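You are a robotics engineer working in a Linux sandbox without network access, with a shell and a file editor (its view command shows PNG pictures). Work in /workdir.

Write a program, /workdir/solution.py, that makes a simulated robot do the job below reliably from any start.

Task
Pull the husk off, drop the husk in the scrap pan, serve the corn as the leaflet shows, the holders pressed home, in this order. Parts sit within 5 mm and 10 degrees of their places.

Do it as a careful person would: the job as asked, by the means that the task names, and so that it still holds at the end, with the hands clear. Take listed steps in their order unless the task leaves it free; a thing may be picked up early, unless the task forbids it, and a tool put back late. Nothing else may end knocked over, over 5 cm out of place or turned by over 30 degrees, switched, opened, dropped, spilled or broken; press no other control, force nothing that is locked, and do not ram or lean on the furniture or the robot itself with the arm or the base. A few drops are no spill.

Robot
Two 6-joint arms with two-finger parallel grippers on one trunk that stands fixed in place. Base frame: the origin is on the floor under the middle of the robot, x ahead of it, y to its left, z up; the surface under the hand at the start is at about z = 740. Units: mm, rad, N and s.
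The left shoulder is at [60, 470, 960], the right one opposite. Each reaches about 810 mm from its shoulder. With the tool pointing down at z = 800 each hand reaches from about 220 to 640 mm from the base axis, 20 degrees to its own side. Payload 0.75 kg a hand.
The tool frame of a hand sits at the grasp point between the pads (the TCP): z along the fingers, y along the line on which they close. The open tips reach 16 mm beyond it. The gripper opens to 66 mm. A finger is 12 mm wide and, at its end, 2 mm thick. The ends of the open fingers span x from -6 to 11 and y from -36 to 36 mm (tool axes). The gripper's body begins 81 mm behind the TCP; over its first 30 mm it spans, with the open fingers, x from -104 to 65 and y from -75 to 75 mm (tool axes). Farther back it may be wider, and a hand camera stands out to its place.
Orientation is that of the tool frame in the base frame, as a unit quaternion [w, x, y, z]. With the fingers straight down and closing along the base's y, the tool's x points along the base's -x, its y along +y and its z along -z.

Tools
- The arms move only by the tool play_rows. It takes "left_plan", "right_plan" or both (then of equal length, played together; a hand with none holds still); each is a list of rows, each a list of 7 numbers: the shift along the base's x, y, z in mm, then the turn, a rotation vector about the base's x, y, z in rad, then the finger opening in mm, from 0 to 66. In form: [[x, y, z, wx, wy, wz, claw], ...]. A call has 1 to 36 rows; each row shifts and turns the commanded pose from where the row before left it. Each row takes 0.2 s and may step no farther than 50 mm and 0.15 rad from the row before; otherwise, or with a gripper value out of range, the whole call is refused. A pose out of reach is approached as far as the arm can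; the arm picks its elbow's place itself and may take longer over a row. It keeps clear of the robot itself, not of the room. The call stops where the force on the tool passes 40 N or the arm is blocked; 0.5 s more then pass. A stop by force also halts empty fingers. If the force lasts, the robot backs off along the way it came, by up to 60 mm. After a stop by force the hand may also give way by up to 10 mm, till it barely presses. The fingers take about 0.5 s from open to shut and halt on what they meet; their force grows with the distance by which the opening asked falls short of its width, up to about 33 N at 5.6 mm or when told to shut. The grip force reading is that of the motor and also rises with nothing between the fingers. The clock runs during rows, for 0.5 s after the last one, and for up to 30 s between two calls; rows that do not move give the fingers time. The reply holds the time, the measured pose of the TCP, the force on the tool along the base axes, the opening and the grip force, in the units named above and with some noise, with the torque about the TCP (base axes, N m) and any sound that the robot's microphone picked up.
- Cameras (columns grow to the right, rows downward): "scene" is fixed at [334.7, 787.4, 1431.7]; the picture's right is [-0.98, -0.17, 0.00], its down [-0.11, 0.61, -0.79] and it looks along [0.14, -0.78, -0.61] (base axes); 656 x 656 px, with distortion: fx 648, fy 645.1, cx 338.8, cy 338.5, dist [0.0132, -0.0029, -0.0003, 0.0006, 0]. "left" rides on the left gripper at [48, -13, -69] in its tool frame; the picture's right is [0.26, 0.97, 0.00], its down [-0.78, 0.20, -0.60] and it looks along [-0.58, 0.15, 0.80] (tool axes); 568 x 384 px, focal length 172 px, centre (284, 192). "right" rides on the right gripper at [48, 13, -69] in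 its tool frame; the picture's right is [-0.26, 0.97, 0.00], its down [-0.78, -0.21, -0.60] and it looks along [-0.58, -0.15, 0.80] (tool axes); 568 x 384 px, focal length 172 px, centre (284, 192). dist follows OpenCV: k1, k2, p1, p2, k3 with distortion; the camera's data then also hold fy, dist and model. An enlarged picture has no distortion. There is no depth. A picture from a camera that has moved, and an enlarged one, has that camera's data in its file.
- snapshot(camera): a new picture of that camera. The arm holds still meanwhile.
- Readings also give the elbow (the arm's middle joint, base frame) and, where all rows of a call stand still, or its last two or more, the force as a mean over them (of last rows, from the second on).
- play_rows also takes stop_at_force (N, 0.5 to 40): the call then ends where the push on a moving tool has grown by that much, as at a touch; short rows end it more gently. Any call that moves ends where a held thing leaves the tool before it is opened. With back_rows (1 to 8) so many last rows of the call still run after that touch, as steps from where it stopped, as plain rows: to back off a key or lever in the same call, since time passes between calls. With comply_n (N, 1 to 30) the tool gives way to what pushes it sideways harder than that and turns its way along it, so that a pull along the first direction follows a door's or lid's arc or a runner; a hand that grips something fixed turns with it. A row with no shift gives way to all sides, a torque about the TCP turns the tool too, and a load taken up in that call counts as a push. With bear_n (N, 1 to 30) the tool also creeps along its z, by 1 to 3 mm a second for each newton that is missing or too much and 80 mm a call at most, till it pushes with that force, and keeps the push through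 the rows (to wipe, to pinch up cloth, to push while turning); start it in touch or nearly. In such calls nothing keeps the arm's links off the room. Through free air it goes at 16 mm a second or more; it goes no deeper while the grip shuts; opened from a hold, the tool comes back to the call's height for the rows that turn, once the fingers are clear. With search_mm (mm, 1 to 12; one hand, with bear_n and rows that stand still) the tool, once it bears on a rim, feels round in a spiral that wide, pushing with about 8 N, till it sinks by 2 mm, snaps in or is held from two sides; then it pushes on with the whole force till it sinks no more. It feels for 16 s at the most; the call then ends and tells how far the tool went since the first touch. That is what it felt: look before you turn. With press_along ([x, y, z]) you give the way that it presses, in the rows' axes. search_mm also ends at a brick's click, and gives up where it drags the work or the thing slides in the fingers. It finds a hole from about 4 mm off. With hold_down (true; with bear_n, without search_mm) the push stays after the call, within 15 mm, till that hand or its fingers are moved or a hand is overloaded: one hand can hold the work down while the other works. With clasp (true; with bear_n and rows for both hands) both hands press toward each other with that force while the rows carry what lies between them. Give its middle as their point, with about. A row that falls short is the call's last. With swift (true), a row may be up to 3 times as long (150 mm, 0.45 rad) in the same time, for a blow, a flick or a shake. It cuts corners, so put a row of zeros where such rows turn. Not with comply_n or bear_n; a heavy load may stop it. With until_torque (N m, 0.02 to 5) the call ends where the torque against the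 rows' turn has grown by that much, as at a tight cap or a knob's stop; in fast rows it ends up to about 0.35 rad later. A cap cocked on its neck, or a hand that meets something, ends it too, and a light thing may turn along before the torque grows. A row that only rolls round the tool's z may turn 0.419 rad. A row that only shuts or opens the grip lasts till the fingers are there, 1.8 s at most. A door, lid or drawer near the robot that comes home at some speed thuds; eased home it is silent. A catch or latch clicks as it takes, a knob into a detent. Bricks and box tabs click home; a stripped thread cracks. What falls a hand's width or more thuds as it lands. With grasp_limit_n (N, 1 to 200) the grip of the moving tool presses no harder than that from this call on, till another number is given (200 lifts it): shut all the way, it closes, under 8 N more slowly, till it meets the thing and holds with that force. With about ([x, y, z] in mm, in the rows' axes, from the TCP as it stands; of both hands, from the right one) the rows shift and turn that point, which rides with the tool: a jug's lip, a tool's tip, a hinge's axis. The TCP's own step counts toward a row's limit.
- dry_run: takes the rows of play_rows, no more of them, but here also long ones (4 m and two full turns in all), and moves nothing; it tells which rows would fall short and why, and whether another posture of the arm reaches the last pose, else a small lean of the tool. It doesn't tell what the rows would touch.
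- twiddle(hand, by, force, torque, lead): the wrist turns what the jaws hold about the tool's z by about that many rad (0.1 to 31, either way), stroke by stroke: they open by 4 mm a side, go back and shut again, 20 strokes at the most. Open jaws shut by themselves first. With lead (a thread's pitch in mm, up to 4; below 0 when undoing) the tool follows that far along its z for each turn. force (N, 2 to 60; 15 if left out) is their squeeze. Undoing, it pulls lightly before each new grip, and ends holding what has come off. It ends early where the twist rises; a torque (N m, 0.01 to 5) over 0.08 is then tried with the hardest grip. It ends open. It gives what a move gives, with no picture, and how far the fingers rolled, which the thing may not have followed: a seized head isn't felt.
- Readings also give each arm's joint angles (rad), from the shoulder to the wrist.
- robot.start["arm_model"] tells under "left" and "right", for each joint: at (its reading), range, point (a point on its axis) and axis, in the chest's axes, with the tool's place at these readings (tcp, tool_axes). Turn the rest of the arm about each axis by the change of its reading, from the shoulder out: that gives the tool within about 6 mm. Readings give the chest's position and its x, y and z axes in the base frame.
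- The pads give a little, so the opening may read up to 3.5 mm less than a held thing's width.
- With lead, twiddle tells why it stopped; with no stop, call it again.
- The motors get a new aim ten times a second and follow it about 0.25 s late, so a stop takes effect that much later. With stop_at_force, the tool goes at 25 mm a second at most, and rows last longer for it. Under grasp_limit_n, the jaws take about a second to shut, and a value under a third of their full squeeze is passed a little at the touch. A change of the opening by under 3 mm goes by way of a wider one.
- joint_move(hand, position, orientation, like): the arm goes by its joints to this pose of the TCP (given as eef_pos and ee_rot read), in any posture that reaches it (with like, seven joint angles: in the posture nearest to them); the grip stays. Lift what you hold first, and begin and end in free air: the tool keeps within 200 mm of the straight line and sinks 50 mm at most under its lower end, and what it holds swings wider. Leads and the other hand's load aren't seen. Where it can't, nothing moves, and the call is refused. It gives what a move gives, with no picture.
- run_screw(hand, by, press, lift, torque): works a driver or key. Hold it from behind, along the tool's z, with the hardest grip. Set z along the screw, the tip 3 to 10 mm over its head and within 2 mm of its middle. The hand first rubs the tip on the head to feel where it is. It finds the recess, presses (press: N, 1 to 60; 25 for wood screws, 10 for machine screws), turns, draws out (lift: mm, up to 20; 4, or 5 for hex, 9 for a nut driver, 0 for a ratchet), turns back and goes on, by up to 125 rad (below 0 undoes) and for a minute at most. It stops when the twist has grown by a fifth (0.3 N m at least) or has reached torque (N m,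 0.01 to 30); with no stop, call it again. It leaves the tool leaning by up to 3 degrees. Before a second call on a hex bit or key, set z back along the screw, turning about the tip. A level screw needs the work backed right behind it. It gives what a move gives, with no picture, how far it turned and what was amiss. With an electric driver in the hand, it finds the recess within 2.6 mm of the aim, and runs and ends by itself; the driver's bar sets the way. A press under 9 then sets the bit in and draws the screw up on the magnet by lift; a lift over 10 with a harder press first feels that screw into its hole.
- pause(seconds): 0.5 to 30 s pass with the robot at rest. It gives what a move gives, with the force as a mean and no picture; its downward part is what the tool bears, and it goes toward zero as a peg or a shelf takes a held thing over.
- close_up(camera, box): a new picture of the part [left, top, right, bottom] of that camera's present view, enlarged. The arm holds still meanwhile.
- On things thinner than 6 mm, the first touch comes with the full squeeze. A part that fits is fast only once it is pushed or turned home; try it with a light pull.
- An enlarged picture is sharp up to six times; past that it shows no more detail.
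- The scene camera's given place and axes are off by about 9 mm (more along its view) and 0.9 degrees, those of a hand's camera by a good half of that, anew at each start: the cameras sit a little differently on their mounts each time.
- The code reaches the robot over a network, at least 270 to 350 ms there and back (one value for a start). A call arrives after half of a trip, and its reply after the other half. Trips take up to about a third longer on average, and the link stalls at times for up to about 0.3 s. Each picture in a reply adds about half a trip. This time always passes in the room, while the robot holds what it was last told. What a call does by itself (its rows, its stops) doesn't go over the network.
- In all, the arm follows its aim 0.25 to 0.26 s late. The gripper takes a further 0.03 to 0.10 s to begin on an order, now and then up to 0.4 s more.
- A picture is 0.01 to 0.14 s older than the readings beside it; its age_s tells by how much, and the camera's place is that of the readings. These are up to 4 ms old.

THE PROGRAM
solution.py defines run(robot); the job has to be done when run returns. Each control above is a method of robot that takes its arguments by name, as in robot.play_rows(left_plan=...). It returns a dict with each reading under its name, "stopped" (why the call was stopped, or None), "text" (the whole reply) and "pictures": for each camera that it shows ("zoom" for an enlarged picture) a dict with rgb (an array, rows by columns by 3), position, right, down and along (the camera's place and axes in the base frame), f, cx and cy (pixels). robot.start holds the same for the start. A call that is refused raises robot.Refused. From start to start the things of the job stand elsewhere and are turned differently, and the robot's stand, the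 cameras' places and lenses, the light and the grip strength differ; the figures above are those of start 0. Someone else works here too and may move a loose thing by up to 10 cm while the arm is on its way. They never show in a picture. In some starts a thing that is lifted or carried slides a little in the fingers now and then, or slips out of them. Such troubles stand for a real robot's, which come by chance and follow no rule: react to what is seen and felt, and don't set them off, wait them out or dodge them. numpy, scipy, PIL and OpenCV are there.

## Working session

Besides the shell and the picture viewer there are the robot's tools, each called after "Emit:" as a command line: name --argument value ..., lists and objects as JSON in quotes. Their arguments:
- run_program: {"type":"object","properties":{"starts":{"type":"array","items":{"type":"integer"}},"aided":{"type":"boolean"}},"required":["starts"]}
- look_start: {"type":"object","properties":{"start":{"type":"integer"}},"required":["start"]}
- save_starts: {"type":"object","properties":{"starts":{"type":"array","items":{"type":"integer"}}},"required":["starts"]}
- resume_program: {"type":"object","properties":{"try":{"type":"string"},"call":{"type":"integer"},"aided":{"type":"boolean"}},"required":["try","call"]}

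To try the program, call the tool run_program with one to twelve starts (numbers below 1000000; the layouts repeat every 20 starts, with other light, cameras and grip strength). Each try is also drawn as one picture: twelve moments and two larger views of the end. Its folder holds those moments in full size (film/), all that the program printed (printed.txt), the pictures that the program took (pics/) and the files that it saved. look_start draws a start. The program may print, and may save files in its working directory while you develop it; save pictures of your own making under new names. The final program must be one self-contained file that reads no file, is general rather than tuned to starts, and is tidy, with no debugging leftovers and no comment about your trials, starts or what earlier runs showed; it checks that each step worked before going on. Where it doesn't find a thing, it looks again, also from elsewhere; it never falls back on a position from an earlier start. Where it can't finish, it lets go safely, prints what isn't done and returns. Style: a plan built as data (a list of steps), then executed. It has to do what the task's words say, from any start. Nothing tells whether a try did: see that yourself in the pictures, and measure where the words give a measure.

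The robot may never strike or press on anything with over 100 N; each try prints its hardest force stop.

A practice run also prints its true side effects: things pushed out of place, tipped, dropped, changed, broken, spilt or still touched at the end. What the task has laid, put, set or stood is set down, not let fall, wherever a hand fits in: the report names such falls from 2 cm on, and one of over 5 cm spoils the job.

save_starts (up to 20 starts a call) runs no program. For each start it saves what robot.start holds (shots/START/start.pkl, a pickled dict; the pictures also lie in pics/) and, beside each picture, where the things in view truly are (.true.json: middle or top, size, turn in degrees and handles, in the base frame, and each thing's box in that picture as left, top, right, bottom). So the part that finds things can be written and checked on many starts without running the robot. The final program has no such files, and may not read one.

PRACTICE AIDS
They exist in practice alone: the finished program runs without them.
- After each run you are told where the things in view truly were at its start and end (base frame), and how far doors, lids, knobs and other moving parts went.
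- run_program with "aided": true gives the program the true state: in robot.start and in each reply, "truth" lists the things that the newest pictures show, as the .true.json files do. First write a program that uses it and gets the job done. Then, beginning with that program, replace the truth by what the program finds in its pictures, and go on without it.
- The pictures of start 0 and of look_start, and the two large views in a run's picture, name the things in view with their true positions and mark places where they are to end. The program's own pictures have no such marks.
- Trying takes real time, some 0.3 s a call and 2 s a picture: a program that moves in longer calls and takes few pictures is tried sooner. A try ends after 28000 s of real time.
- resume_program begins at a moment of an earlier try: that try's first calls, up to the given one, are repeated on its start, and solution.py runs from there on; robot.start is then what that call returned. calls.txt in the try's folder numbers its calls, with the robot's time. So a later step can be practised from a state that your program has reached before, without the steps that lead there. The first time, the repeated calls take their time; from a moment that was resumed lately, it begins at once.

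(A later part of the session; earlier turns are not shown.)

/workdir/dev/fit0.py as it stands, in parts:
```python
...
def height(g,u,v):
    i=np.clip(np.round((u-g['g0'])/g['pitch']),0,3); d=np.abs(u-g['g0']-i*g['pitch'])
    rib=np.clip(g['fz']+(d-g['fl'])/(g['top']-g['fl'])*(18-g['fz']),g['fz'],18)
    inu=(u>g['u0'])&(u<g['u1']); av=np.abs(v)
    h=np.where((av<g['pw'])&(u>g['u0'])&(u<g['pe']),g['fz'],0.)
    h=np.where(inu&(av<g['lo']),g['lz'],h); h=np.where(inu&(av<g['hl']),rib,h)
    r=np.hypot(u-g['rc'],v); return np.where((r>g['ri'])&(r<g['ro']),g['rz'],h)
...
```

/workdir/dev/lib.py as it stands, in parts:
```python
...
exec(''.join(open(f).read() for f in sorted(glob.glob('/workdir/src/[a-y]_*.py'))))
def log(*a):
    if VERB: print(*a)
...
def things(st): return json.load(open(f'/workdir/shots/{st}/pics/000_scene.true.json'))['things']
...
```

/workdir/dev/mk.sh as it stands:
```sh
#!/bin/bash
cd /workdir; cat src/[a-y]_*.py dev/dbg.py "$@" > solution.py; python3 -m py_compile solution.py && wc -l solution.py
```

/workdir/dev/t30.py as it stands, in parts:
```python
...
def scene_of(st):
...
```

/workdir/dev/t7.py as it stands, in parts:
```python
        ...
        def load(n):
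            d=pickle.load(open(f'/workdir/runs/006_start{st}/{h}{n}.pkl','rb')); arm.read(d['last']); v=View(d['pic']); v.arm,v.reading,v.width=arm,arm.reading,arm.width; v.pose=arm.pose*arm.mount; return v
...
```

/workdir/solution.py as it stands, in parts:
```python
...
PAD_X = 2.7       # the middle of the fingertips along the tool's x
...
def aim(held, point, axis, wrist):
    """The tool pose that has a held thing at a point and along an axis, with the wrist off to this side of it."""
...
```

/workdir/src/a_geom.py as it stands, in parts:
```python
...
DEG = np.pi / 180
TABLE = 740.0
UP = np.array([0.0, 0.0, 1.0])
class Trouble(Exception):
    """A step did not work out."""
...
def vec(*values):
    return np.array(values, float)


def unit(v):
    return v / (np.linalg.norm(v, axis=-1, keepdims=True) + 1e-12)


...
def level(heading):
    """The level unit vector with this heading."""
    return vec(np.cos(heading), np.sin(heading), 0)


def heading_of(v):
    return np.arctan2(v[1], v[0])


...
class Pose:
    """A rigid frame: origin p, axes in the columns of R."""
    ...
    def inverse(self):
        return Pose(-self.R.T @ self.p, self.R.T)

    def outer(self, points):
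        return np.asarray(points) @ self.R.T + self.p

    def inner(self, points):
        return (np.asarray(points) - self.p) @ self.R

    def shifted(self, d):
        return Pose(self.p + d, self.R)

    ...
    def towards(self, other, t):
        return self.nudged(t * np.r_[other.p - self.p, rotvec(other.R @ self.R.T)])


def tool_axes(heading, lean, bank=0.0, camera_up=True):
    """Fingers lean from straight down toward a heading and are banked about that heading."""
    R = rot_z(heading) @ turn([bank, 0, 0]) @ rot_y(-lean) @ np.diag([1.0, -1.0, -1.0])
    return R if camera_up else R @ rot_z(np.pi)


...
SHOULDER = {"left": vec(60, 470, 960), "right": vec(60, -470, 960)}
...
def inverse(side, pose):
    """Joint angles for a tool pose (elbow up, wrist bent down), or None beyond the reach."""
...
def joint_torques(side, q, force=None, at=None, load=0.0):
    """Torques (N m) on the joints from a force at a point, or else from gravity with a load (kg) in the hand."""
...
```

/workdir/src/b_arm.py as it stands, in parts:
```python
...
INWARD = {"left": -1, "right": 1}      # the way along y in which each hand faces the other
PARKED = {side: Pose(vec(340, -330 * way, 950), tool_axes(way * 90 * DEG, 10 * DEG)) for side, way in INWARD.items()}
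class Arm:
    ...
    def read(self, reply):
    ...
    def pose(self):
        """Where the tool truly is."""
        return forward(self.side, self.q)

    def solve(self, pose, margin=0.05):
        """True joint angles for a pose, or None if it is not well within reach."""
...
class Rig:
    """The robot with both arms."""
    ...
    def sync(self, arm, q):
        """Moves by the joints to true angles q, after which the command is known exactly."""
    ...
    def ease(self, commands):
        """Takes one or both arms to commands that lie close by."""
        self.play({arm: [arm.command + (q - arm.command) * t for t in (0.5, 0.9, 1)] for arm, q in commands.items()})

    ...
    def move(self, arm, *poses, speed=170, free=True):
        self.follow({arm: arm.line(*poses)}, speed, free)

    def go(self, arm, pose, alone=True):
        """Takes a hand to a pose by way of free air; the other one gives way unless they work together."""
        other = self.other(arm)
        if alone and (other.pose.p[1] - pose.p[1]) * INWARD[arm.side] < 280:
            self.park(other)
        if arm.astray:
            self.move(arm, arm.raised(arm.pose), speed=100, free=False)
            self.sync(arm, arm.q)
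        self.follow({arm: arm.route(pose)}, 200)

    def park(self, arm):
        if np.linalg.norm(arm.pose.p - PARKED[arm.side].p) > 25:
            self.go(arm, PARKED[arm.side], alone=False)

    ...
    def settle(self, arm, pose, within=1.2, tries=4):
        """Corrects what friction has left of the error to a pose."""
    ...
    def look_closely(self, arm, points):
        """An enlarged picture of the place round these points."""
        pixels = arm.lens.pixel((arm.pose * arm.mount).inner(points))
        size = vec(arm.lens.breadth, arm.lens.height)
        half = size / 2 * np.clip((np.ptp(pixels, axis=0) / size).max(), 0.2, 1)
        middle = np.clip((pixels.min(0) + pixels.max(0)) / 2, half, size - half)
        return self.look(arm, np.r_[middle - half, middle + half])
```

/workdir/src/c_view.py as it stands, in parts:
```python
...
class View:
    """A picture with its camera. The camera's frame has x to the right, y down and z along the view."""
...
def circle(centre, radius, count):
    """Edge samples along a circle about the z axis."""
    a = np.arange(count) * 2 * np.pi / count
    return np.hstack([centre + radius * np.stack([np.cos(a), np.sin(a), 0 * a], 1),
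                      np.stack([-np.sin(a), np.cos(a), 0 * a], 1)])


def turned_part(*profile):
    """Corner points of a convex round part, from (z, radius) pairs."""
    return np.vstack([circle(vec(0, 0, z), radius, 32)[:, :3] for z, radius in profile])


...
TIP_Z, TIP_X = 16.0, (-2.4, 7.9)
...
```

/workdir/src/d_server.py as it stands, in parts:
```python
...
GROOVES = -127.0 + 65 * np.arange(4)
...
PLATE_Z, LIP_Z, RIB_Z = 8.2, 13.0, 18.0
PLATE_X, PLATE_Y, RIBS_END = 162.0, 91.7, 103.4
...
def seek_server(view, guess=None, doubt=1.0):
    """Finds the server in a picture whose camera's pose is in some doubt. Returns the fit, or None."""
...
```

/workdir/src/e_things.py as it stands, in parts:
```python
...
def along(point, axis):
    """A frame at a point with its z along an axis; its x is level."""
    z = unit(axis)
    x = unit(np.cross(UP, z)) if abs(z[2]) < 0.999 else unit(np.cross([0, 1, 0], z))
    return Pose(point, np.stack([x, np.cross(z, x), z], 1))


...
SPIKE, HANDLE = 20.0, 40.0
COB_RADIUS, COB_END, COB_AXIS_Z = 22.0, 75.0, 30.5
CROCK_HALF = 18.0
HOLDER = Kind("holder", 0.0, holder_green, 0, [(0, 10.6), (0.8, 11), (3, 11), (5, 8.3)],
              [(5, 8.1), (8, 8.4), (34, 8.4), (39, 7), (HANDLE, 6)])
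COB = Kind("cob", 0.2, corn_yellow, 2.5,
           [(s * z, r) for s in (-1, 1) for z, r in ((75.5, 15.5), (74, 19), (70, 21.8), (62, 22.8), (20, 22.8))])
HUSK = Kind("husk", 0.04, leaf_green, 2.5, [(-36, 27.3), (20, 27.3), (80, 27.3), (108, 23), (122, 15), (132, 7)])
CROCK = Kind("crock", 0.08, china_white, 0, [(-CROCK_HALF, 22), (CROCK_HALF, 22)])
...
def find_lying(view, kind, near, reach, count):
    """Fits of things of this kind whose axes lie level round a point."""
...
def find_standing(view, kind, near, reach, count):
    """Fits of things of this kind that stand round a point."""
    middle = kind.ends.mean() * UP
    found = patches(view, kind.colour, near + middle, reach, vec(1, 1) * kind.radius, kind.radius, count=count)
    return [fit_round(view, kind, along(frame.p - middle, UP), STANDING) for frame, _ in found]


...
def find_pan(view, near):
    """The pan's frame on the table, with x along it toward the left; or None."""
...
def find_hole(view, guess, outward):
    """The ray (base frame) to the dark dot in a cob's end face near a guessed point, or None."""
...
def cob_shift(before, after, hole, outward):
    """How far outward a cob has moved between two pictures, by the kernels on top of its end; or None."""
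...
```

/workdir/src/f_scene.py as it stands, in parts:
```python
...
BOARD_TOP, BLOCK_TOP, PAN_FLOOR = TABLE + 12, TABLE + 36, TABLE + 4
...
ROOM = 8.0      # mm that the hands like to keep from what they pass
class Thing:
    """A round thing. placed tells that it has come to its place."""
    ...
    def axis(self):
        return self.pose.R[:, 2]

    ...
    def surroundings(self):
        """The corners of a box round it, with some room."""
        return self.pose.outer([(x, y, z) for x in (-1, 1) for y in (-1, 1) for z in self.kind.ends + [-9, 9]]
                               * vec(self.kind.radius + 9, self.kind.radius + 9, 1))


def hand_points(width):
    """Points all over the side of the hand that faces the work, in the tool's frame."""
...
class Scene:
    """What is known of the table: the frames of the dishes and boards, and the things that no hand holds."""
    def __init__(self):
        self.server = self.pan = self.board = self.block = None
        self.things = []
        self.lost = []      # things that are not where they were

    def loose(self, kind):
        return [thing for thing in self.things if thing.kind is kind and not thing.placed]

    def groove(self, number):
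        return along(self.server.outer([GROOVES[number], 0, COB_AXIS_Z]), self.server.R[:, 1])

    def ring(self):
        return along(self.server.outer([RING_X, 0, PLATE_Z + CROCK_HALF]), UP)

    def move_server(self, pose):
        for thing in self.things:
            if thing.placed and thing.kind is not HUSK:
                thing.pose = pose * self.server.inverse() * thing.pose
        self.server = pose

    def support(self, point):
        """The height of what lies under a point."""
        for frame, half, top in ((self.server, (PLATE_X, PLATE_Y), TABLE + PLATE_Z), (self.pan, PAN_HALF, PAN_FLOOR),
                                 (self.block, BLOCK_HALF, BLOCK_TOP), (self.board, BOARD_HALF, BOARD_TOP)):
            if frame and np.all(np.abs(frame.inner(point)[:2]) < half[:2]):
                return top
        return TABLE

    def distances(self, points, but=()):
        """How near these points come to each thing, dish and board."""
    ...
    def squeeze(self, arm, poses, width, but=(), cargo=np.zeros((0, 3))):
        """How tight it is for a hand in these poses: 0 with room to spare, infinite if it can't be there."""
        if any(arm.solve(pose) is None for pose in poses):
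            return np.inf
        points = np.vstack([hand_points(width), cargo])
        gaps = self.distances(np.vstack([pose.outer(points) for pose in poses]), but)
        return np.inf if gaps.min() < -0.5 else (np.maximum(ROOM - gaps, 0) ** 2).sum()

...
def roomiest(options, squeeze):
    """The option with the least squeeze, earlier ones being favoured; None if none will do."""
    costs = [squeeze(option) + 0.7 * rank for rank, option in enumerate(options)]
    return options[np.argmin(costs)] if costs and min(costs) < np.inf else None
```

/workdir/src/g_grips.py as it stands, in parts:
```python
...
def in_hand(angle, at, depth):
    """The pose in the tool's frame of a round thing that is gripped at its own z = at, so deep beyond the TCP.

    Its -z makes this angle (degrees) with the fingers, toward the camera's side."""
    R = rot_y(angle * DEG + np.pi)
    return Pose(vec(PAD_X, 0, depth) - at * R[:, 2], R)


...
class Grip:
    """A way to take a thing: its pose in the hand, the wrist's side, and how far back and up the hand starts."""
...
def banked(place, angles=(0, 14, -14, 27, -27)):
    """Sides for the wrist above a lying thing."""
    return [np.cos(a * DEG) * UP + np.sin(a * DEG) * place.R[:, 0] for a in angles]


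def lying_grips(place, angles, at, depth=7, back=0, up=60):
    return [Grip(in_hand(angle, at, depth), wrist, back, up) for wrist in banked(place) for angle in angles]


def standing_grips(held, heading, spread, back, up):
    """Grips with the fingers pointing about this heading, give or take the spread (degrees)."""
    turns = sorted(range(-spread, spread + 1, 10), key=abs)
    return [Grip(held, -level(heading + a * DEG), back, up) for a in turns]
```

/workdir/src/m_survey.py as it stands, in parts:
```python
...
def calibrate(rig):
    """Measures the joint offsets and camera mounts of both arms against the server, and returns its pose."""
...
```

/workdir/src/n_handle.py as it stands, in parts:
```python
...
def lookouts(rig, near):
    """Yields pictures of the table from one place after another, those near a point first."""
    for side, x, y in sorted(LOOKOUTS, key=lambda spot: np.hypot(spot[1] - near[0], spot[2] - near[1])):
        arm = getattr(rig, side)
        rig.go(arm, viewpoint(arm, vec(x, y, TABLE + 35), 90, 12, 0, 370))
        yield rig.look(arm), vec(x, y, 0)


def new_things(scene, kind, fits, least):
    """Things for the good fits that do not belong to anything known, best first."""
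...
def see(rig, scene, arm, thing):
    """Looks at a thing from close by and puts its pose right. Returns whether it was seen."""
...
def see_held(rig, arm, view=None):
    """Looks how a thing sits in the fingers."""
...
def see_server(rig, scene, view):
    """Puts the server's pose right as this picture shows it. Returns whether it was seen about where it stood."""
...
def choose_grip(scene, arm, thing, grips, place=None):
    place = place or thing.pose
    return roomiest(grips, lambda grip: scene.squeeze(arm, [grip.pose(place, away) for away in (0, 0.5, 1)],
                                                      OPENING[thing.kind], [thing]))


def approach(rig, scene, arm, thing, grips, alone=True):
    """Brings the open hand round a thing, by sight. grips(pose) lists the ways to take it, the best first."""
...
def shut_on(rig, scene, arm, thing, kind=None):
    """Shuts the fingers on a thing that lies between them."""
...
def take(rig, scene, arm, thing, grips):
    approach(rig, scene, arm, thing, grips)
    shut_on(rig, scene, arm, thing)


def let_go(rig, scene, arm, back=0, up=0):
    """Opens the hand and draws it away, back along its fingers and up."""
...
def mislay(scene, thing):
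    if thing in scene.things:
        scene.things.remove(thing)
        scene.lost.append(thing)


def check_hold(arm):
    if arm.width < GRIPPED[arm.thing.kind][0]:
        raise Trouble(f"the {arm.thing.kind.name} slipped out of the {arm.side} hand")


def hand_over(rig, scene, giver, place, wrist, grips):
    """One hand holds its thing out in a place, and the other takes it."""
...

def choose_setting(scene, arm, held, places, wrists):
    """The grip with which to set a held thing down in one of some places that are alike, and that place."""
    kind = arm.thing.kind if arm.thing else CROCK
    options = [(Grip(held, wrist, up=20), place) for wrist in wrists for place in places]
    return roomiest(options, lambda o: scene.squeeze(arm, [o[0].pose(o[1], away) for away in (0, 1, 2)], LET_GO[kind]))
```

```bash
cd /workdir/dev; cat > t31.py <<'E'
__name__='x'
exec(open('t30.py').read())
held=in_hand(70,19,6)
for st in range(20):
    sc=scene_of(st); s0=sc.server; Y=s0.R[:,1]; sc.things=[t for t in sc.things if t.kind is COB]; o=f'{st} '
    for d in range(0,45,5):
        sc.server=s0.shifted(d*Y)
        pts=np.vstack([aim(held,along(sc.groove(k).p-(75+27)*Y,-Y),UP).outer(np.vstack([hand_points(26),held.outer(HOLDER.points)])) for k in range(4)])
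        g=sc.distances(pts)[2:4].min()
        rim=sc.server.outer([(x,PLATE_Y,5) for x in np.linspace(-160,140,11)])
        if g>=8: break
    o+=f'd {d} gap {g:.0f} board {sc.distances(rim)[4]:.0f} ring {sc.ring().p[:2].round()} '
    sc.things=[]
    for k in range(4):
        sc.things.append(Thing(COB,sc.groove(k)))
        for s in (-1,1): sc.things.append(Thing(HOLDER,along(sc.groove(k).p+s*75*Y,s*Y)))
    for arm in (Rr,L):
        h0=heading_of(sc.ring().p-SHOULDER[arm.side]); opts=[(a,g) for a in (-30,-38,-44) for g in standing_grips(in_hand(a,10,6),h0,40,0,20)]
        b=roomiest(opts,lambda o_: sc.squeeze(arm,[o_[1].pose(sc.ring(),a) for a in (0,1,2)],52))
        o+=f'{arm.side} '+(f"{b[0]} h{heading_of(-b[1].wrist)/DEG:.0f} sq{sc.squeeze(arm,[b[1].pose(sc.ring())],52):.0f} " if b else 'none ')
    print(o)
E
python3 t31.py
```

```text
0 d 35 gap 10 board 65 ring [588.  11.] right none left none 
1 d 10 gap 8 board 58 ring [590.  11.] right none left none 
2 d 5 gap 10 board 61 ring [567.  15.] right none left -30 h-22 sq4 
3 d 5 gap 10 board 27 ring [588.  -0.] right none left none 
4 d 25 gap 11 board 62 ring [570.  24.] right none left -30 h-11 sq0 
5 d 20 gap 11 board 21 ring [570.  56.] right none left -30 h-9 sq0 
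6 d 0 gap 12 board 56 ring [572.  20.] right none left -30 h-21 sq7 
7 d 5 gap 9 board 26 ring [579.  52.] right none left -30 h1 sq0 
8 d 15 gap 11 board 52 ring [575.   3.] right none left none 
9 d 30 gap 10 board 53 ring [596.  17.] right none left none 
10 d 15 gap 10 board 39 ring [570.  39.] right none left -30 h-10 sq0 
11 d 40 gap 11 board 75 ring [581.  13.] right none left -30 h-31 sq21 
12 d 15 gap 10 board 37 ring [588.  39.] right none left -30 h-19 sq3 
13 d 40 gap 10 board 49 ring [583.  17.] right none left -30 h-31 sq12 
14 d 30 gap 11 board 58 ring [583.  14.] right none left -30 h-31 sq14 
15 d 40 gap 6 board 55 ring [599.   1.] right none left none 
16 d 0 gap 10 board 67 ring [579.  11.] right none left -30 h-32 sq15 
17 d 40 gap 10 board 56 ring [581.  20.] right none left -30 h-21 sq4 
18 d 40 gap 7 board 41 ring [590.  20.] right none left none 
19 d 35 gap 10 board 45 ring [579.   4.] right none left none 
```

```bash
cd /workdir/dev; cat > t31.py <<'E'
__name__='x'
exec(open('t30.py').read())
D=dict(zip(range(20),(35,10,5,5,25,20,0,5,15,30,15,40,15,40,30,40,0,40,40,35)))
for st in (0,1,3,5,8,9,11,15,18,19):
    sc=scene_of(st); s0=sc.server; Y=s0.R[:,1]; sc.server=s0.shifted(D[st]*Y); o=f'{st} '
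    sc.things=[]
    for k in range(4):
        sc.things.append(Thing(COB,sc.groove(k)))
        for s in (-1,1): sc.things.append(Thing(HOLDER,along(sc.groove(k).p+s*75*Y,s*Y)))
    H=hand_points(50)
    for arm in (Rr,L):
      for angles in ((-25,-30,-35,-40,-45,-50),(30,35,40,45,50,55,60,65)):
        r=[]
        for a in angles:
            for h in range(0,100,5):
                P=aim(in_hand(a,12,8),sc.ring(),-level(INWARD[arm.side]*h*DEG))
                if arm.solve(P) is not None and arm.solve(P.shifted(30*UP)) is not None: r.append((round(sc.distances(P.outer(H)).min(),1),a,h))
        o+=f'{arm.side} {max(r) if r else None} '
    print(o.replace('np.float64',''))
E
python3 t31.py
```

```text
0 right ((-1.2), -40, 50) right ((5.3), 40, 35) left ((5.8), -35, 20) left ((9.2), 35, 25) 
1 right ((-1.3), -40, 55) right ((5.2), 40, 30) left ((8.0), -35, 20) left ((9.2), 35, 30) 
3 right ((2.3), -35, 30) right ((5.2), 40, 20) left ((6.6), -35, 30) left ((8.9), 35, 40) 
5 right ((-10.0), -50, 55) right ((-2.4), 50, 50) left ((13.5), -25, 5) left ((13.4), 30, 15) 
8 right ((4.3), -35, 20) right ((7.9), 35, 25) left ((9.8), -35, 20) left ((10.1), 35, 20) 
9 right ((-4.0), -45, 55) right ((1.5), 45, 30) left ((8.4), -35, 20) left ((9.2), 35, 30) 
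11 right ((1.5), -35, 50) right ((5.4), 40, 35) left ((7.8), -30, 25) left ((9.5), 30, 35) 
15 right ((-1.3), -40, 55) right ((5.2), 40, 30) left ((-0.7), -40, 45) left ((5.3), 40, 35) 
18 right ((-3.8), -45, 60) right ((1.7), 45, 35) left ((9.4), -35, 15) left ((9.3), 35, 20) 
19 right ((3.8), -35, 25) right ((7.5), 35, 30) left ((8.7), -35, 20) left ((9.2), 35, 35) 
```

```bash
cd /workdir; python3 - <<'E'
p='src/n_handle.py'; s=open(p).read()
a=s.index('def choose_setting')
s=s[:a]+'''def choose_setting(scene, arm, kind, grips, place):
    """The grip with which a hand can best set a thing down in a place, and how tight that is."""
    def squeeze(grip):
        return scene.squeeze(arm, [grip.pose(place).shifted(up * UP) for up in (0, 15, 30)], LET_GO[kind])

    grip = roomiest(grips, squeeze)
    return grip, squeeze(grip) if grip else np.inf


def carry(rig, scene, arm, pose):
    """Lifts what the hand holds and takes it to a pose, as low over the table as it can go."""
    start, cargo = arm.pose, arm.held.outer(arm.thing.kind.points)
    for rise in range(24, 80, 12):
        first = start.shifted(rise * UP)
        last = pose.shifted(max(first.p[2] - pose.p[2], 0) * UP)
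        way = [first.towards(last, t) for t in np.linspace(0, 1, 30)]
        if scene.squeeze(arm, way, arm.width, cargo=cargo) < 10:
            rig.give_way(arm, pose)
            rig.move(arm, first, last, pose, speed=130)
            break
    else:
        rig.go(arm, pose)
    check_hold(arm)


def set_down(rig, scene, arm, grip, place):
    """Lowers what the hand holds into a place from just above it."""
    pose = aim(arm.held, place, grip.wrist)
    hover = pose.shifted((arm.pose.p[2] - pose.p[2]) * UP).towards(pose, 0.3)
    rig.move(arm, hover, speed=40)
    rig.settle(arm, hover, within=0.7)
    rig.move(arm, pose.shifted(-1.5 * UP), speed=30, free=False)
    check_hold(arm)
    return (arm.pose * arm.held).p[2] - place.p[2]
'''
open(p,'w').write(s)
p='src/b_arm.py'; s=open(p).read()
s=s.replace('''        other = self.other(arm)
        if alone and (other.pose.p[1] - pose.p[1]) * INWARD[arm.side] < 280:
            self.park(other)
''','''        if alone:
            self.give_way(arm, pose)
''').replace('''    def park(self, arm):''','''    def give_way(self, arm, pose):
        """Parks the other hand if it is near a pose to which this one will go."""
        if (self.other(arm).pose.p[1] - pose.p[1]) * INWARD[arm.side] < 270:
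            self.park(self.other(arm))

    def park(self, arm):''')
open(p,'w').write(s)
E
cat > src/p_husk.py <<'E'


# ---------------------------------------------------------------- the husk

BARE_END, PULL = -55, 135      # where the cob is held, along its axis, and how far the husk is drawn


def husk_grips(place):
    return lying_grips(place, (60, 52), 55)


def end_grips(at):
    """Grips from the side of the husk's mouth."""
    return lambda place: lying_grips(place, (228, 222, 217), at, back=45, up=10)


def bring_within_reach(rig, scene, husk):
    """The left hand draws the husk along the board until the right one can get at the bare end."""
    for mm in range(0, 140, 10):
        place = husk.pose.shifted(-mm * husk.axis)
        if all(choose_grip(scene, rig.right, husk, end_grips(at)(place), place) for at in (BARE_END, BARE_END + 12)):
            if mm:
                rig.move(rig.left, rig.left.pose.shifted(-mm * husk.axis), speed=40, free=False)
            husk.pose = rig.left.pose * rig.left.held
            return
    raise Trouble("the right hand cannot reach the bare end of the cob")


def pull_husk(rig, scene):
    left, right = rig.arms
    husk = find(rig, scene, HUSK)
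    take(rig, scene, left, husk, husk_grips)
    left.bound = True
    bring_within_reach(rig, scene, husk)
    approach(rig, scene, right, husk, end_grips(BARE_END), alone=False)
    cob = Thing(COB, husk.pose)
    shut_on(rig, scene, right, cob)
    right.bound = True
    rig.move(left, left.pose.shifted(PULL * husk.axis + 2 * UP), speed=45, free=False)
    check_hold(left)
    check_hold(right)
    drawn = ((left.pose * left.held).p - (right.pose * right.held).p) @ husk.axis
    log("drawn", drawn)
    if drawn < PULL - 18:
        raise Trouble("the husk did not come off")
    left.bound = False
    rig.move(right, right.pose.shifted(-4 * UP), speed=25, free=False)
    let_go(rig, scene, right, back=45, up=15)


def drop_husk(rig, scene):
    left, right = rig.arms
    if not left.thing and not right.thing:
        husk = find(rig, scene, HUSK)
        if scene.support(husk.pose.outer([0, 0, 50])) == PAN_FLOOR:
            husk.placed = True
            return
        direct = choose_grip(scene, right, husk, end_grips(-10)(husk.pose))
        take(rig, scene, *((right, husk, end_grips(-10)) if direct else (left, husk, husk_grips)))
    if left.thing:
        hand_over(rig, scene, left, along(vec(380, 100, 850), level(85 * DEG)), UP, end_grips(-10))
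    for _ in range(2):
        place = along(scene.pan.outer([-62, 0, 44]), scene.pan.R[:, 0])
        rig.go(right, aim(right.held, place, UP).shifted(110 * UP))
        check_hold(right)
        known, scene.pan = scene.pan, find_pan(rig.look(right), scene.pan.p)
        log("pan", scene.pan and scene.pan.p - known.p)
        if scene.pan is None:
            scene.pan = search_pan(rig, known)
        if np.linalg.norm(scene.pan.p - known.p) < 15:
            break
    place = along(scene.pan.outer([-62, 0, 44]), scene.pan.R[:, 0])
    rig.move(right, aim(right.held, place, UP).shifted(50 * UP), aim(right.held, place, UP), speed=80)
    husk = let_go(rig, scene, right, up=110)
    husk.pose = place.shifted(-13 * UP)
    if not see(rig, scene, right, husk) or scene.support(husk.pose.outer([0, 0, 50])) != PAN_FLOOR:
        mislay(scene, husk)
        raise Trouble("the husk is not seen in the pan")
    husk.placed = True


def search_pan(rig, known):
    for view, _ in lookouts(rig, known.p):
        pan = find_pan(view, known.p)
        if pan:
            return pan
    raise Trouble("the pan was not found")
E
cat > src/q_serve.py <<'E'


# ---------------------------------------------------------------- the server and the cobs

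MOST_SHIFT = 41.0       # the server is never slid farther than this from where it was found
LINE_UP = SPIKE + 5     # the gap between collar and cob at which a holder is lined up
PRESS_GRIP = in_hand(70, 17, 6)


def crock_grips(arm, point, spread=40):
    heading = heading_of(point - SHOULDER[arm.side])
    return [grip for angle in (-35, -29, -41)
            for grip in standing_grips(in_hand(angle, 12, 8), heading, spread, 0, 45)]


def tightness(rig, scene, server):
    """How tight the rest of the job would be with the server in this pose."""
    trial = copy.copy(scene)
    trial.server, trial.things, cost = server, [], 0.0
    grooves = [trial.groove(number) for number in range(4)]
    hand = np.vstack([hand_points(LET_GO[HOLDER]), PRESS_GRIP.outer(HOLDER.points)])
    for groove in grooves:
        out = -groove.R[:, 2]
        pose = aim(PRESS_GRIP, along(groove.p + (COB_END + LINE_UP) * out, out), UP)
        cost += 3 * (np.maximum(ROOM - trial.distances(pose.outer(hand))[2:], 0) ** 2).sum()
    rim = server.outer([(x, y, 5) for x in np.linspace(-PLATE_X, PLATE_X - 15, 12) for y in (-PLATE_Y, PLATE_Y)])
    cost += 5 * (np.maximum(ROOM - trial.distances(rim)[2:], 0) ** 2).sum()
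    trial.things, ring = [Thing(COB, groove) for groove in grooves[2:]], trial.ring()
    return cost + min(150, *(choose_setting(trial, arm, CROCK, crock_grips(arm, ring.p), ring)[1] for arm in rig.arms))


def find_server(rig, scene):
    """Looks for a server that is not where it stood."""
    for view, _ in lookouts(rig, scene.server.p):
        fit = seek_server(view, doubt=0.3)
        if fit:
            scene.move_server(fit.server)
            see_server(rig, scene, view)
            scene.server_found = scene.server
            return
    raise Trouble("the server was not found")


def check_server(rig, scene, view):
    if not see_server(rig, scene, view):
        find_server(rig, scene)
        raise Trouble("the server is not where it stood")


def make_room(rig, scene):
    """Slides the empty server a little, by its lip, if the hands would lack room beside it."""
    arm, home = rig.left, scene.server_found
    shifts = sorted((vec(x, y, 0) for x in (0, -12, -24) for y in range(0, 45, 5)), key=np.linalg.norm)
    goal = min((home.shifted(home.R @ shift) for shift in shifts if np.linalg.norm(shift) < MOST_SHIFT),
               key=lambda pose: tightness(rig, scene, pose) + 0.5 * np.linalg.norm(pose.p - home.p))
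    log("slide", home.inner(goal.p), round(tightness(rig, scene, home)), round(tightness(rig, scene, goal)))
    for _ in range(3):
        shift = scene.server.inner(goal.p)
        if np.linalg.norm(shift) < 4 or tightness(rig, scene, scene.server) < tightness(rig, scene, goal) + 20:
            return
        lips = np.array([(x, 88.4, 0) for x in GROOVES])
        lip = lips[np.abs(unit(lips) @ shift).argmax()] + (PLATE_Z + 0.5) * UP

        def on_lip():
            R = tool_axes(heading_of(scene.server.R[:, 0]) + np.pi, 0)
            return Pose(scene.server.outer(lip) - R @ vec(PAD_X, 0, TIP_Z), R)

        arm.claw = 26
        rig.go(arm, on_lip().shifted(60 * UP))
        check_server(rig, scene, rig.look(arm))
        rig.move(arm, on_lip().shifted(12 * UP), speed=60)
        rig.settle(arm, on_lip().shifted(12 * UP))
        rig.move(arm, on_lip().shifted(-2 * UP), speed=30, free=False)
        if 3 < rig.grip(arm, 0) < 11:
            drag(rig, scene, arm, goal.p - scene.server.p)
        rig.grip(arm, 26)
        rig.move(arm, arm.pose.shifted(70 * UP), speed=90, free=False)
        check_server(rig, scene, rig.look(arm))
        log("slid", home.inner(scene.server.p), heading_of(home.R.T @ scene.server.R[:, 0]) / DEG)


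def drag(rig, scene, arm, shift):
    """Drags the server by a shift, and eases the pull off."""
    start, lead = arm.pose, 0.7 * shift
    for _ in range(8):
        goal = inverse(arm.side, start.shifted(lead))
        change = goal - inverse(arm.side, start.shifted(lead - (0.7 * shift if _ == 0 else step)))
        rig.ease({arm: arm.step(change)})
        left = shift - (arm.pose.p - start.p) * [1, 1, 0]
        log("drag", left, arm.force)
        if np.linalg.norm(left) < 2.5:
            break
        step = left * min(0.9, 12 / np.linalg.norm(left))
        lead = lead + step
    scene.move_server(scene.server.shifted(shift - left))
    rig.move(arm, arm.pose, free=False)


def cob_grips(place):
    return lying_grips(place, (62, 55, 48, 242, 235, 228), 0)


def lay_cob(rig, scene, number):
    arm = rig.left if not rig.right.thing else rig.right
    if not arm.thing:
        cob = find(rig, scene, COB, scene.groove(number).p + [-100, 0, 0])
        arm = rig.left if choose_grip(scene, rig.left, cob, cob_grips(cob.pose)) else rig.right
        take(rig, scene, arm, cob, cob_grips)
    way = np.sign(arm.held.R[0, 2]) * INWARD[arm.side]

    def place():
        return along(scene.groove(number).p, way * scene.server.R[:, 1])

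    grips = [Grip(arm.held, wrist) for wrist in banked(place(), (0, 8, -8, 16, -16))]
    grip, _ = choose_setting(scene, arm, COB, grips, place())
    if grip is None:
        raise Trouble(f"the {arm.side} hand cannot reach groove {number + 1}")
    carry(rig, scene, arm, grip.pose(place()).shifted(28 * UP))
    view = rig.look(arm)
    see_held(rig, arm, view)
    check_server(rig, scene, view)
    set_down(rig, scene, arm, grip, place())
    cob = let_go(rig, scene, arm, up=65)
    check_server(rig, scene, rig.look(arm))
    cob.pose = place()
    if not see(rig, scene, arm, cob):
        mislay(scene, cob)
        raise Trouble("the cob is not seen in its groove")
    off = scene.server.inner(cob.pose.outer([(0, 0, -COB_END), (0, 0, COB_END)])) - [GROOVES[number], 0, 0]
    log("cob off", off[:, 0], off[:, 1].mean())
    if np.abs(off[:, 0]).max() > 6 or abs(off[:, 1].mean()) > 5:
        raise Trouble("the cob does not lie in the middle of its groove")
    cob.placed = True
    scene.served.append(cob)


# ---------------------------------------------------------------- the crock

def relay_spot(rig, scene, kind, giver, grips):
    """A free, flat place where one hand can set a thing down for the other. grips(arm, place) lists their ways."""
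    options = []
    for x in range(290, 450, 16):
        for y in range(-210, 250, 16):
            foot = circle(vec(x, y, 0), kind.radius + 5, 10)[:, :3]
            heights = {scene.support(point) for point in foot}
            if len(heights) == 1 and heights < {TABLE, BOARD_TOP, BLOCK_TOP}:
                place = along(vec(x, y, heights.pop() + CROCK_HALF), UP)
                if scene.distances(foot + (place.p[2] - 8) * UP).min() > 4:
                    options.append(place)
    options.sort(key=lambda place: max(np.linalg.norm(place.p - SHOULDER[arm.side]) for arm in rig.arms))
    return roomiest(options[:25], lambda place: sum(choose_setting(scene, arm, kind, grips(arm, place), place)[1]
                                                    for arm in rig.arms))


def set_crock(rig, scene):
    ring = scene.ring()
    settings = {arm: choose_setting(scene, arm, CROCK, crock_grips(arm, ring.p), ring) for arm in rig.arms}
    arm = min(rig.arms, key=lambda arm: settings[arm][1] + 25 * (arm is rig.left))
    grip, other = settings[arm][0], rig.other(arm)
    log("crock by", arm.side, [round(s[1]) if s[0] else None for s in settings.values()])
    if grip is None:
        raise Trouble("neither hand reaches the ring")

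    def grips(hand, place):
        if hand is not arm:
            return crock_grips(hand, place.p, 30)
        return standing_grips(grip.held, heading_of(place.p - SHOULDER[arm.side]), 40, 0, 45)

    if not arm.thing and not other.thing:
        crock = find(rig, scene, CROCK)
        hand = arm if choose_grip(scene, arm, crock, grips(arm, crock.pose)) else other
        take(rig, scene, hand, crock, lambda place: grips(hand, place))
    if other.thing:
        spot = relay_spot(rig, scene, CROCK, other, grips)
        log("relay", spot and spot.p)
        ways = standing_grips(other.held, heading_of(spot.p - SHOULDER[other.side]), 30, 0, 0) if spot else []
        way, _ = choose_setting(scene, other, CROCK, ways, spot)
        if way is None:
            raise Trouble("there is no place to pass the crock on")
        carry(rig, scene, other, way.pose(spot).shifted(20 * UP))
        set_down(rig, scene, other, way, spot)
        crock = let_go(rig, scene, other, up=50)
        crock.pose = along(vec(*crock.pose.p[:2], spot.p[2]), UP)
        take(rig, scene, arm, crock, lambda place: grips(arm, place))
    carry(rig, scene, arm, aim(arm.held, scene.ring(), grip.wrist).shifted(24 * UP))
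    for shift in ((0, 0), (0, 0), (2, 0), (-2, 0), (0, 2), (0, -2)):
        see_held(rig, arm)
        check_server(rig, scene, rig.look(arm))
        high = set_down(rig, scene, arm, grip, scene.ring().shifted(vec(*shift, 0)))
        log("crock high", high, arm.force)
        if high < 3:
            break
        rig.move(arm, aim(arm.held, scene.ring(), grip.wrist).shifted(24 * UP), speed=40)
    crock = let_go(rig, scene, arm, up=50)
    crock.pose = scene.ring()
    check_server(rig, scene, rig.look(arm))
    if not see(rig, scene, arm, crock):
        mislay(scene, crock)
        raise Trouble("the crock is not seen in the ring")
    log("crock off", crock.pose.p - scene.ring().p)
    if np.linalg.norm(crock.pose.p - scene.ring().p) > 3.5:
        raise Trouble("the crock does not sit in the ring")
    crock.placed = True
E
cat > src/r_holders.py <<'E'


# ---------------------------------------------------------------- the holders

GIVE = vec(10, 4.8, 4.3, 20, 10.5, 25) / 1000      # rad by which the joints yield to 1 N m
RISES = (0, 2, -2, 3.8, -3.8, 1, -1, 5.5, -5.5)    # heights at which a spike is tried, from the likeliest one


def next_holder(scene, far):
    """The standing holder that is next in turn: in the leftmost row, the far or the near one."""
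    def turn_of(holder):
        x, y, _ = scene.block.inner(holder.pose.p)
        return y + (0.2 if far else -0.2) * x

    return max((holder for holder in scene.loose(HOLDER) if holder.upright), key=turn_of, default=None)


def arm_left(rig, scene):
    """The right hand draws a holder from above and passes it to the left one."""
    right, heading = rig.right, heading_of(scene.block.R[:, 1])
    if not right.thing:
        take(rig, scene, right, next_holder(scene, True),
             lambda place: standing_grips(in_hand(-37, 36, 8), heading, 20, 0, 35))
        rig.move(right, right.pose.shifted(35 * UP), speed=50, free=False)
    hand_over(rig, scene, right, along(vec(370, 120, 860), vec(0, -np.sin(16 * DEG), np.cos(16 * DEG))), vec(0, -1, 0),
              lambda place: [Grip(in_hand(70, 14, 6), unit(np.cross(place.R[:, 2], [1, 0, 0])), back=35)])


def arm_right(rig, scene):
    """The right hand takes a holder from the side."""
    right, holder = rig.right, next_holder(scene, False)
    take(rig, scene, right, holder, lambda place: standing_grips(in_hand(68, 21, 7), -45 * DEG, 40, 30, 5))
    rig.move(right, right.pose.shifted(35 * UP), speed=50, free=False)
    check_hold(right)


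class End:
    """One end of a cob, and the hand that presses a holder into it."""

    def __init__(self, arm, cob):
        self.arm, self.entered = arm, False
        self.out = -INWARD[arm.side] * np.sign(cob.axis[1]) * unit(cob.axis * [1, 1, 0])
        self.hole = vec(*cob.pose.p[:2], TABLE + COB_AXIS_Z + arm.rise) + COB_END * self.out
        self.moved = 0.0      # how far the cob has gone outward since the hole was seen

    def pose(self, gap, shift=0):
        return aim(self.arm.held, along(self.hole + gap * self.out + shift, self.out), UP)

    @property
    def gap(self):
        return ((self.arm.pose * self.arm.held).p - self.hole) @ self.out

    def see_hole(self, rig):
        """Looks at the holder and the hole in one picture."""
        arm, hole = self.arm, self.hole + self.moved * self.out
        arm.thing.pose = arm.pose * arm.held
        view = rig.look_closely(arm, np.vstack([arm.thing.surroundings(), along(hole, self.out).outer(turned_part((0, 24)))]))
        see_held(rig, arm, view)
        ray = find_hole(view, hole, self.out)
        if ray is not None:
            self.hole, self.moved = view.pose.p + ray * (hole[2] - view.pose.p[2]) / ray[2], 0.0
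        log("hole", arm.side, ray is not None and self.hole - hole)
        return ray is not None

    def come_near(self, rig, scene):
        arm = self.arm
        rig.go(arm, self.pose(LINE_UP, 32 * UP), alone=False)
        check_hold(arm)
        see_held(rig, arm)
        cargo = arm.held.outer(HOLDER.points)
        if scene.squeeze(arm, [self.pose(LINE_UP)], arm.width, cargo=cargo) == np.inf:
            raise Trouble(f"the {arm.side} hand has no room beside the cob")
        rig.move(arm, self.pose(LINE_UP + 1, 32 * UP), self.pose(LINE_UP + 1), speed=50)

    def line_up(self, rig, rise):
        """Sets the spike just before the hole."""
        arm = self.arm
        if not self.see_hole(rig) and not self.see_hole(rig):
            raise Trouble(f"the {arm.side} hand does not see the hole in the cob")
        self.hole[2] = TABLE + COB_AXIS_Z + arm.rise + rise
        rig.move(arm, self.pose(SPIKE + 2.5), speed=25)
        rig.settle(arm, self.pose(SPIKE + 2.5), within=0.5)
        self.picture, self.hole[2] = rig.look(arm), self.hole[2]
        self.aim, self.force, self.trim = inverse(arm.side, self.pose(SPIKE + 2.5)), 0.0, np.zeros(3)

    def push(self, gap, force):
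        """The command that takes the collar to this gap against a force, steering back onto the hole's axis."""
        arm = self.arm
        off = (arm.pose * arm.held).p - self.hole - self.gap * self.out
        self.trim = np.clip(self.trim - 0.6 * off, -3.5, 3.5)
        aimed, self.aim = self.aim, inverse(arm.side, self.pose(gap, self.trim))
        harder, self.force = force - self.force, force
        return arm.step(self.aim - aimed) + GIVE * joint_torques(arm.side, self.aim, -harder * self.out, self.hole)

    def depth(self, rig):
        """How deep the spike is in the cob."""
        moved = cob_shift(self.picture, rig.look(self.arm), self.hole - (self.hole[2] - TABLE - COB_AXIS_Z) * UP, self.out)
        self.moved = self.moved if moved is None else moved
        return SPIKE - self.gap + self.moved


def push(rig, orders):
    rig.ease({end.arm: end.push(gap, force) for end, (gap, force) in orders.items()})
    log("push", *[f"{o[0]:.1f}/{o[1]:.0f}:{e.gap:.1f}{((e.arm.pose * e.arm.held).p - e.hole)[[0, 2]].round(1)}F{e.arm.force[1]}" for e, o in orders.items()])
    for end in orders:
        check_hold(end.arm)


def enter(rig, ends):
    """Gets both spikes into their holes; a spike that misses is tried at another height."""
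    for rise in RISES:
        outside = [end for end in ends if not end.entered]
        for end in outside:
            end.line_up(rig, rise)
        for gap, force in ((SPIKE + 0.5, 0), (SPIKE - 2, 1), (SPIKE - 5.5, 2)):
            push(rig, {end: (gap, force) for end in outside})
        for end in outside:
            depth = end.depth(rig)
            log("depth", end.arm.side, rise, round(depth, 1))
            if depth > 2.8:
                end.entered = end.arm.bound = True
                end.arm.rise += 0.6 * rise
        if all(end.entered for end in ends):
            return
        if any(end.entered for end in ends) and len(outside) == 2:
            for share in (0.5, 1):
                push(rig, {end: (14.5 - 5.5 * share if end.entered else 14.5 + 5.5 * share, 4) for end in ends})
        for end in ends:
            if not end.entered:
                rig.move(end.arm, end.pose(LINE_UP + end.moved), speed=25, free=False)
    raise Trouble("a spike does not go into its hole")


def press_home(rig, ends, centring):
    """Presses both holders in against each other, and brings the cob to the middle of its groove meanwhile."""
    left, right = ends
    snaps, force, lead = rig.snaps, 2.0, 0.0
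    for gap in (11, 8, 5, 2, 0, 0, 0, 0, 0, 0, 0, 0, 0):
        push(rig, {left: (gap + lead, force), right: (gap - lead, force)})
        if force >= 30 or rig.snaps >= snaps + 2 and force > 22:
            break
        lead = np.clip(lead + 0.5 * (centring - (left.gap - right.gap) / 2), -6, 6)
        force = min(force + max(1.2 * ((left.gap + right.gap) / 2 - gap), 3 * (gap == 0), 0), force + 5, 30)
    for force in (0.6 * force, 0.25 * force, 0):
        lead = np.clip(lead + 0.5 * (centring - (left.gap - right.gap) / 2), -6, 6)
        push(rig, {left: (lead, force), right: (-lead, force)})


def fit_holders(rig, scene, number):
    cob = scene.served[number]
    if not rig.left.thing:
        arm_left(rig, scene)
    if not rig.right.thing:
        arm_right(rig, scene)
    ends = [End(arm, cob) for arm in rig.arms]
    for end in ends:
        end.come_near(rig, scene)
    enter(rig, ends)
    press_home(rig, ends, -scene.server.inner(cob.pose.p)[1])
    for end in ends:
        see_held(rig, end.arm)
        log("home", end.arm.side, round(SPIKE - end.depth(rig), 1))
    for end in ends:
        let_go(rig, scene, end.arm, up=55).placed = True
E
cat > src/y_plan.py <<'E'


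# ---------------------------------------------------------------- the plan

def find(rig, scene, kind, near=None):
    """A loose thing of this kind: a known one, or else one that is looked for."""
    if not scene.loose(kind):
        last = [thing.pose.p for thing in scene.lost if thing.kind is kind]
        for view, spot in lookouts(rig, last[-1] if last else scene.block.outer([0, -135, 0])):
            if kind is CROCK:
                fits = find_standing(view, kind, spot + (BOARD_TOP + CROCK_HALF) * UP, 220, 5)
            else:
                fits = find_lying(view, kind, spot + (BOARD_TOP + kind.radius) * UP, 220, 5)
            log("find", kind.name, [round(f.quality, 2) for f in fits])
            scene.things += new_things(scene, kind, fits, 0.3)[:1]
            if scene.loose(kind):
                break
        else:
            raise Trouble(f"no {kind.name} was found")
    return min(scene.loose(kind), key=lambda thing: 0 if near is None else np.linalg.norm(thing.pose.p - near))


def get_ready(rig, scene):
    for arm in rig.arms:
        rig.sync(arm, inverse(arm.side, PARKED[arm.side]))
    scene.server = scene.server_found = calibrate(rig)


def clear_hands(rig, scene):
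    for arm in rig.arms:
        rig.park(arm)


PLAN = [("measure the arms against the server", get_ready),
        ("find the pan and the holders", survey_right),
        ("find the cobs", survey_left),
        ("pull the husk off", pull_husk),
        ("drop the husk in the scrap pan", drop_husk),
        ("make room round the server", make_room),
        *[step for number in range(4) for step in
          ((f"lay cob {number + 1} in its groove", lay_cob, number),
           (f"press the holders of cob {number + 1} home", fit_holders, number))],
        ("set the butter crock in the ring", set_crock),
        ("take the hands clear", clear_hands)]
E
sed -i 's/        self.server = self.pan = self.board = self.block = None/        self.server = self.server_found = self.pan = self.board = self.block = None/; s/        self.lost = \[\] .*/        self.served = []    # the cobs in their grooves\n        self.lost = []      # things that are not where they were/' src/f_scene.py
cat > dev/dbg.py <<'E'


# ---- development harness
import pickle, time, traceback, inspect
np.set_printoptions(precision=1, suppress=True, linewidth=250)
G = {}
def stamp(): return f"[{G['rig'].reply['clock'] if 'rig' in G and hasattr(G['rig'],'reply') else 0:.0f}s #{G.get('calls',0)}]"
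def log(*a): open('log.txt', 'a').write(' '.join(map(str, (stamp(),) + a)).replace('np.float64', '').replace('np.float32', '') + '\n')
def say(*a): log(*a); print(stamp(), *a)
class Tap:
    def __init__(s, r): s.r = r; s.start = r.start; s.Refused = r.Refused; G['truth'] = r.start.get('truth')
    def __getattr__(s, n):
        def f(**k):
            out = getattr(s.r, n)(**k); G['calls'] = G.get('calls', 0) + 1
            if out.get('truth'): G['truth'] = out['truth']
            if out.get('stopped'): log('STOPPED', n, out['stopped'])
            t = out.get('text', '')
            for line in t.splitlines():
                if any(w in line.lower() for w in ('heard', 'short')): log('TEXT', line[:200])
            return out
        return f
_look = Rig.look
def look(rig, arm=None, box=None, tag=None):
    v = _look(rig, arm, box); n = G['pic'] = G.get('pic', 0) + 1
    tag = tag or [f.function for f in inspect.stack()[1:5] if f.function not in ('look_closely', 'lookouts')][0]
    name = f"v{n:03d}_{arm.side if arm else 'scene'}_{tag}"
    cv2.imwrite(name + '.png', v.rgb[:, :, ::-1]); sc = G['scene']
    d = dict(f=v.f, centre=v.centre, p=v.pose.p, R=v.pose.R, truth=G.get('truth'), side=arm and arm.side, call=G.get('calls'),
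             arms={a.side: dict(reading=a.reading, offset=a.offset, mp=a.mount.p, mR=a.mount.R, width=a.width, held=a.thing and (a.held.p, a.held.R)) for a in rig.arms},
             server=sc.server and (sc.server.p, sc.server.R), things=[(t.kind.name, t.pose.p, t.pose.R, t.placed) for t in sc.things])
    pickle.dump(d, open(name + '.pkl', 'wb')); v.name = name
    return v
Rig.look = look
KINDS = {k.name: k for k in (HOLDER, COB, HUSK, CROCK)}
def freeze(o, memo):
    if isinstance(o, Kind): return ('K', o.name)
    if isinstance(o, (Pose, Thing, Scene, Arm)):
        if id(o) not in memo: memo[id(o)] = None; memo[id(o)] = (type(o).__name__, {k: freeze(v, memo) for k, v in vars(o).items() if k != 'lens'})
        return ('O', id(o))
    if isinstance(o, list): return ('L', [freeze(x, memo) for x in o])
    return ('V', o)
def thaw(f, memo, made):
    if f[0] == 'K': return KINDS[f[1]]
    if f[0] == 'L': return [thaw(x, memo, made) for x in f[1]]
    if f[0] == 'V': return f[1]
    if f[1] not in made:
        c, d = memo[f[1]]; c = globals()[c]; made[f[1]] = o = c.__new__(c); vars(o).update({k: thaw(v, memo, made) for k, v in d.items()})
    return made[f[1]]
def mark(rig, scene, i):
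    memo = {}; top = freeze([scene, rig.left, rig.right], memo); pickle.dump((top, memo, i, G.get('pic', 0)), open(f"state{G.get('calls', 0)}.pkl", 'wb'))
def open_job(robot):
    tap = Tap(robot); first = 0
    if RESUME and robot.start['clock'] > 0:
        top, memo, first, G['pic'] = pickle.load(open(f'/workdir/runs/{RESUME[0]}/state{RESUME[1]}.pkl', 'rb')); scene, L, R = thaw(top, memo, {}); G['calls'] = RESUME[1]
        rig = Rig.__new__(Rig); rig.robot, rig.left, rig.right, rig.arms, rig.snaps, rig.reply = tap, L, R, (L, R), 0, robot.start
        old = pickle.load(open('/workdir/shots/0/start.pkl', 'rb'))
        for a in rig.arms: a.lens = View(old['pictures'][a.side])
        for k, v in vars(Scene()).items(): vars(scene).setdefault(k, v)
    else:
        rig, scene = Rig(tap), Scene()
    G['rig'], G['scene'] = rig, scene
    return rig, scene, first
RESUME = None
E
cat > dev/r1.py <<'E'
def run(robot):
    rig, scene, first = open_job(robot)
    for i, (name, step, *args) in list(enumerate(PLAN))[first:]:
        mark(rig, scene, i); log('=====', name)
        try: step(rig, scene, *args)
        except Exception as e:
            log(traceback.format_exc()); say('FAILED', name, repr(e)[:150]); rig.look(None, tag='fail'); return
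    say('done')
E
sed -i 's/def log(\*a):/def log(*a):/' dev/lib.py; dev/mk.sh dev/r1.py; cd dev; cat > t31.py <<'E'
__name__='x'
exec(open('t30.py').read())
class R_: arms=(L,Rr); left=L; right=Rr
for st in range(20):
    sc=scene_of(st); home=sc.server; t=time.time()
    shifts = sorted((vec(x, y, 0) for x in (0, -12, -24) for y in range(0, 45, 5)), key=np.linalg.norm)
    goal = min((home.shifted(home.R @ shift) for shift in shifts if np.linalg.norm(shift) < MOST_SHIFT), key=lambda pose: tightness(R_, sc, pose) + 0.5 * np.linalg.norm(pose.p - home.p))
    o=f'{st} {home.inner(goal.p).round()} {tightness(R_,sc,home):.0f} {tightness(R_,sc,goal):.0f} {time.time()-t:.1f}s'
    sc.server=goal; sc.things=[]; Y=goal.R[:,1]
    for k in range(4):
        sc.things.append(Thing(COB,sc.groove(k)))
        for s in (-1,1): sc.things.append(Thing(HOLDER,along(sc.groove(k).p+s*75*Y,s*Y)))
    t=time.time(); sp=relay_spot(R_,sc,CROCK,Rr,lambda a,p: crock_grips(a,p.p,30))
    print(o,[round(min(999,choose_setting(sc,a,CROCK,crock_grips(a,sc.ring().p),sc.ring())[1])) for a in (L,Rr)],sp and sp.p,f'{time.time()-t:.1f}s')
E
python3 t31.py
```

```text
1997 solution.py
0 [-12.  30.   0.] 3817 2 1.1s [9, 2] [306. 110. 758.] 2.5s
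1 [ 0. 10.  0.] 54 0 1.1s [0, 999] [322. -98. 758.] 2.6s
2 [0. 0. 0.] 0 0 1.6s [0, 4] [306. 126. 758.] 2.2s
3 [-12.  -0.   0.] 38 0 1.1s [0, 22] [290. -82. 758.] 2.7s
4 [ 0. 20.  0.] 1930 2 1.6s [2, 10] [290. 110. 758.] 2.3s
5 [ 0. 15.  0.] 263 1 1.4s [1, 999] [ 338. -114.  758.] 2.2s
6 [0. 0. 0.] 0 0 1.5s [0, 15] [290. 126. 758.] 2.5s
7 [0. 0. 0.] 0 0 1.3s [0, 999] [ 290. -114.  758.] 2.5s
8 [-0. 10.  0.] 56 0 1.5s [0, 20] [290. -82. 758.] 2.7s
9 [-12.  25.   0.] 853 0 1.0s [0, 999] [306. -82. 758.] 2.7s
10 [-0. 10.  0.] 278 0 1.5s [0, 999] [290. 126. 758.] 2.8s
11 [-12.  35.   0.] 4919 0 1.6s [0, 4] [306. 126. 758.] 3.1s
12 [-0. 10.  0.] 268 0 1.4s [0, 999] [ 290. -114.  758.] 2.8s
13 [-12.  35.   0.] 4355 0 1.4s [0, 28] [306. -98. 758.] 2.5s
14 [-12.  20.   0.] 958 1 1.5s [0, 7] [ 306. -114.  758.] 2.9s
15 [-12.  35.   0.] 4174 22 1.1s [14, 29] [ 290. -130.  758.] 2.7s
16 [-0.  5.  0.] 3 0 1.5s [0, 999] [306. -98. 758.] 3.0s
17 [-12.  35.   0.] 4213 0 1.4s [0, 19] [306. 126. 758.] 2.8s
18 [-0. 40.  0.] 4158 0 1.2s [0, 999] [322. -98. 758.] 2.8s
19 [ 0. 30.  0.] 1166 0 1.6s [0, 14] [306. -98. 758.] 3.0s
```

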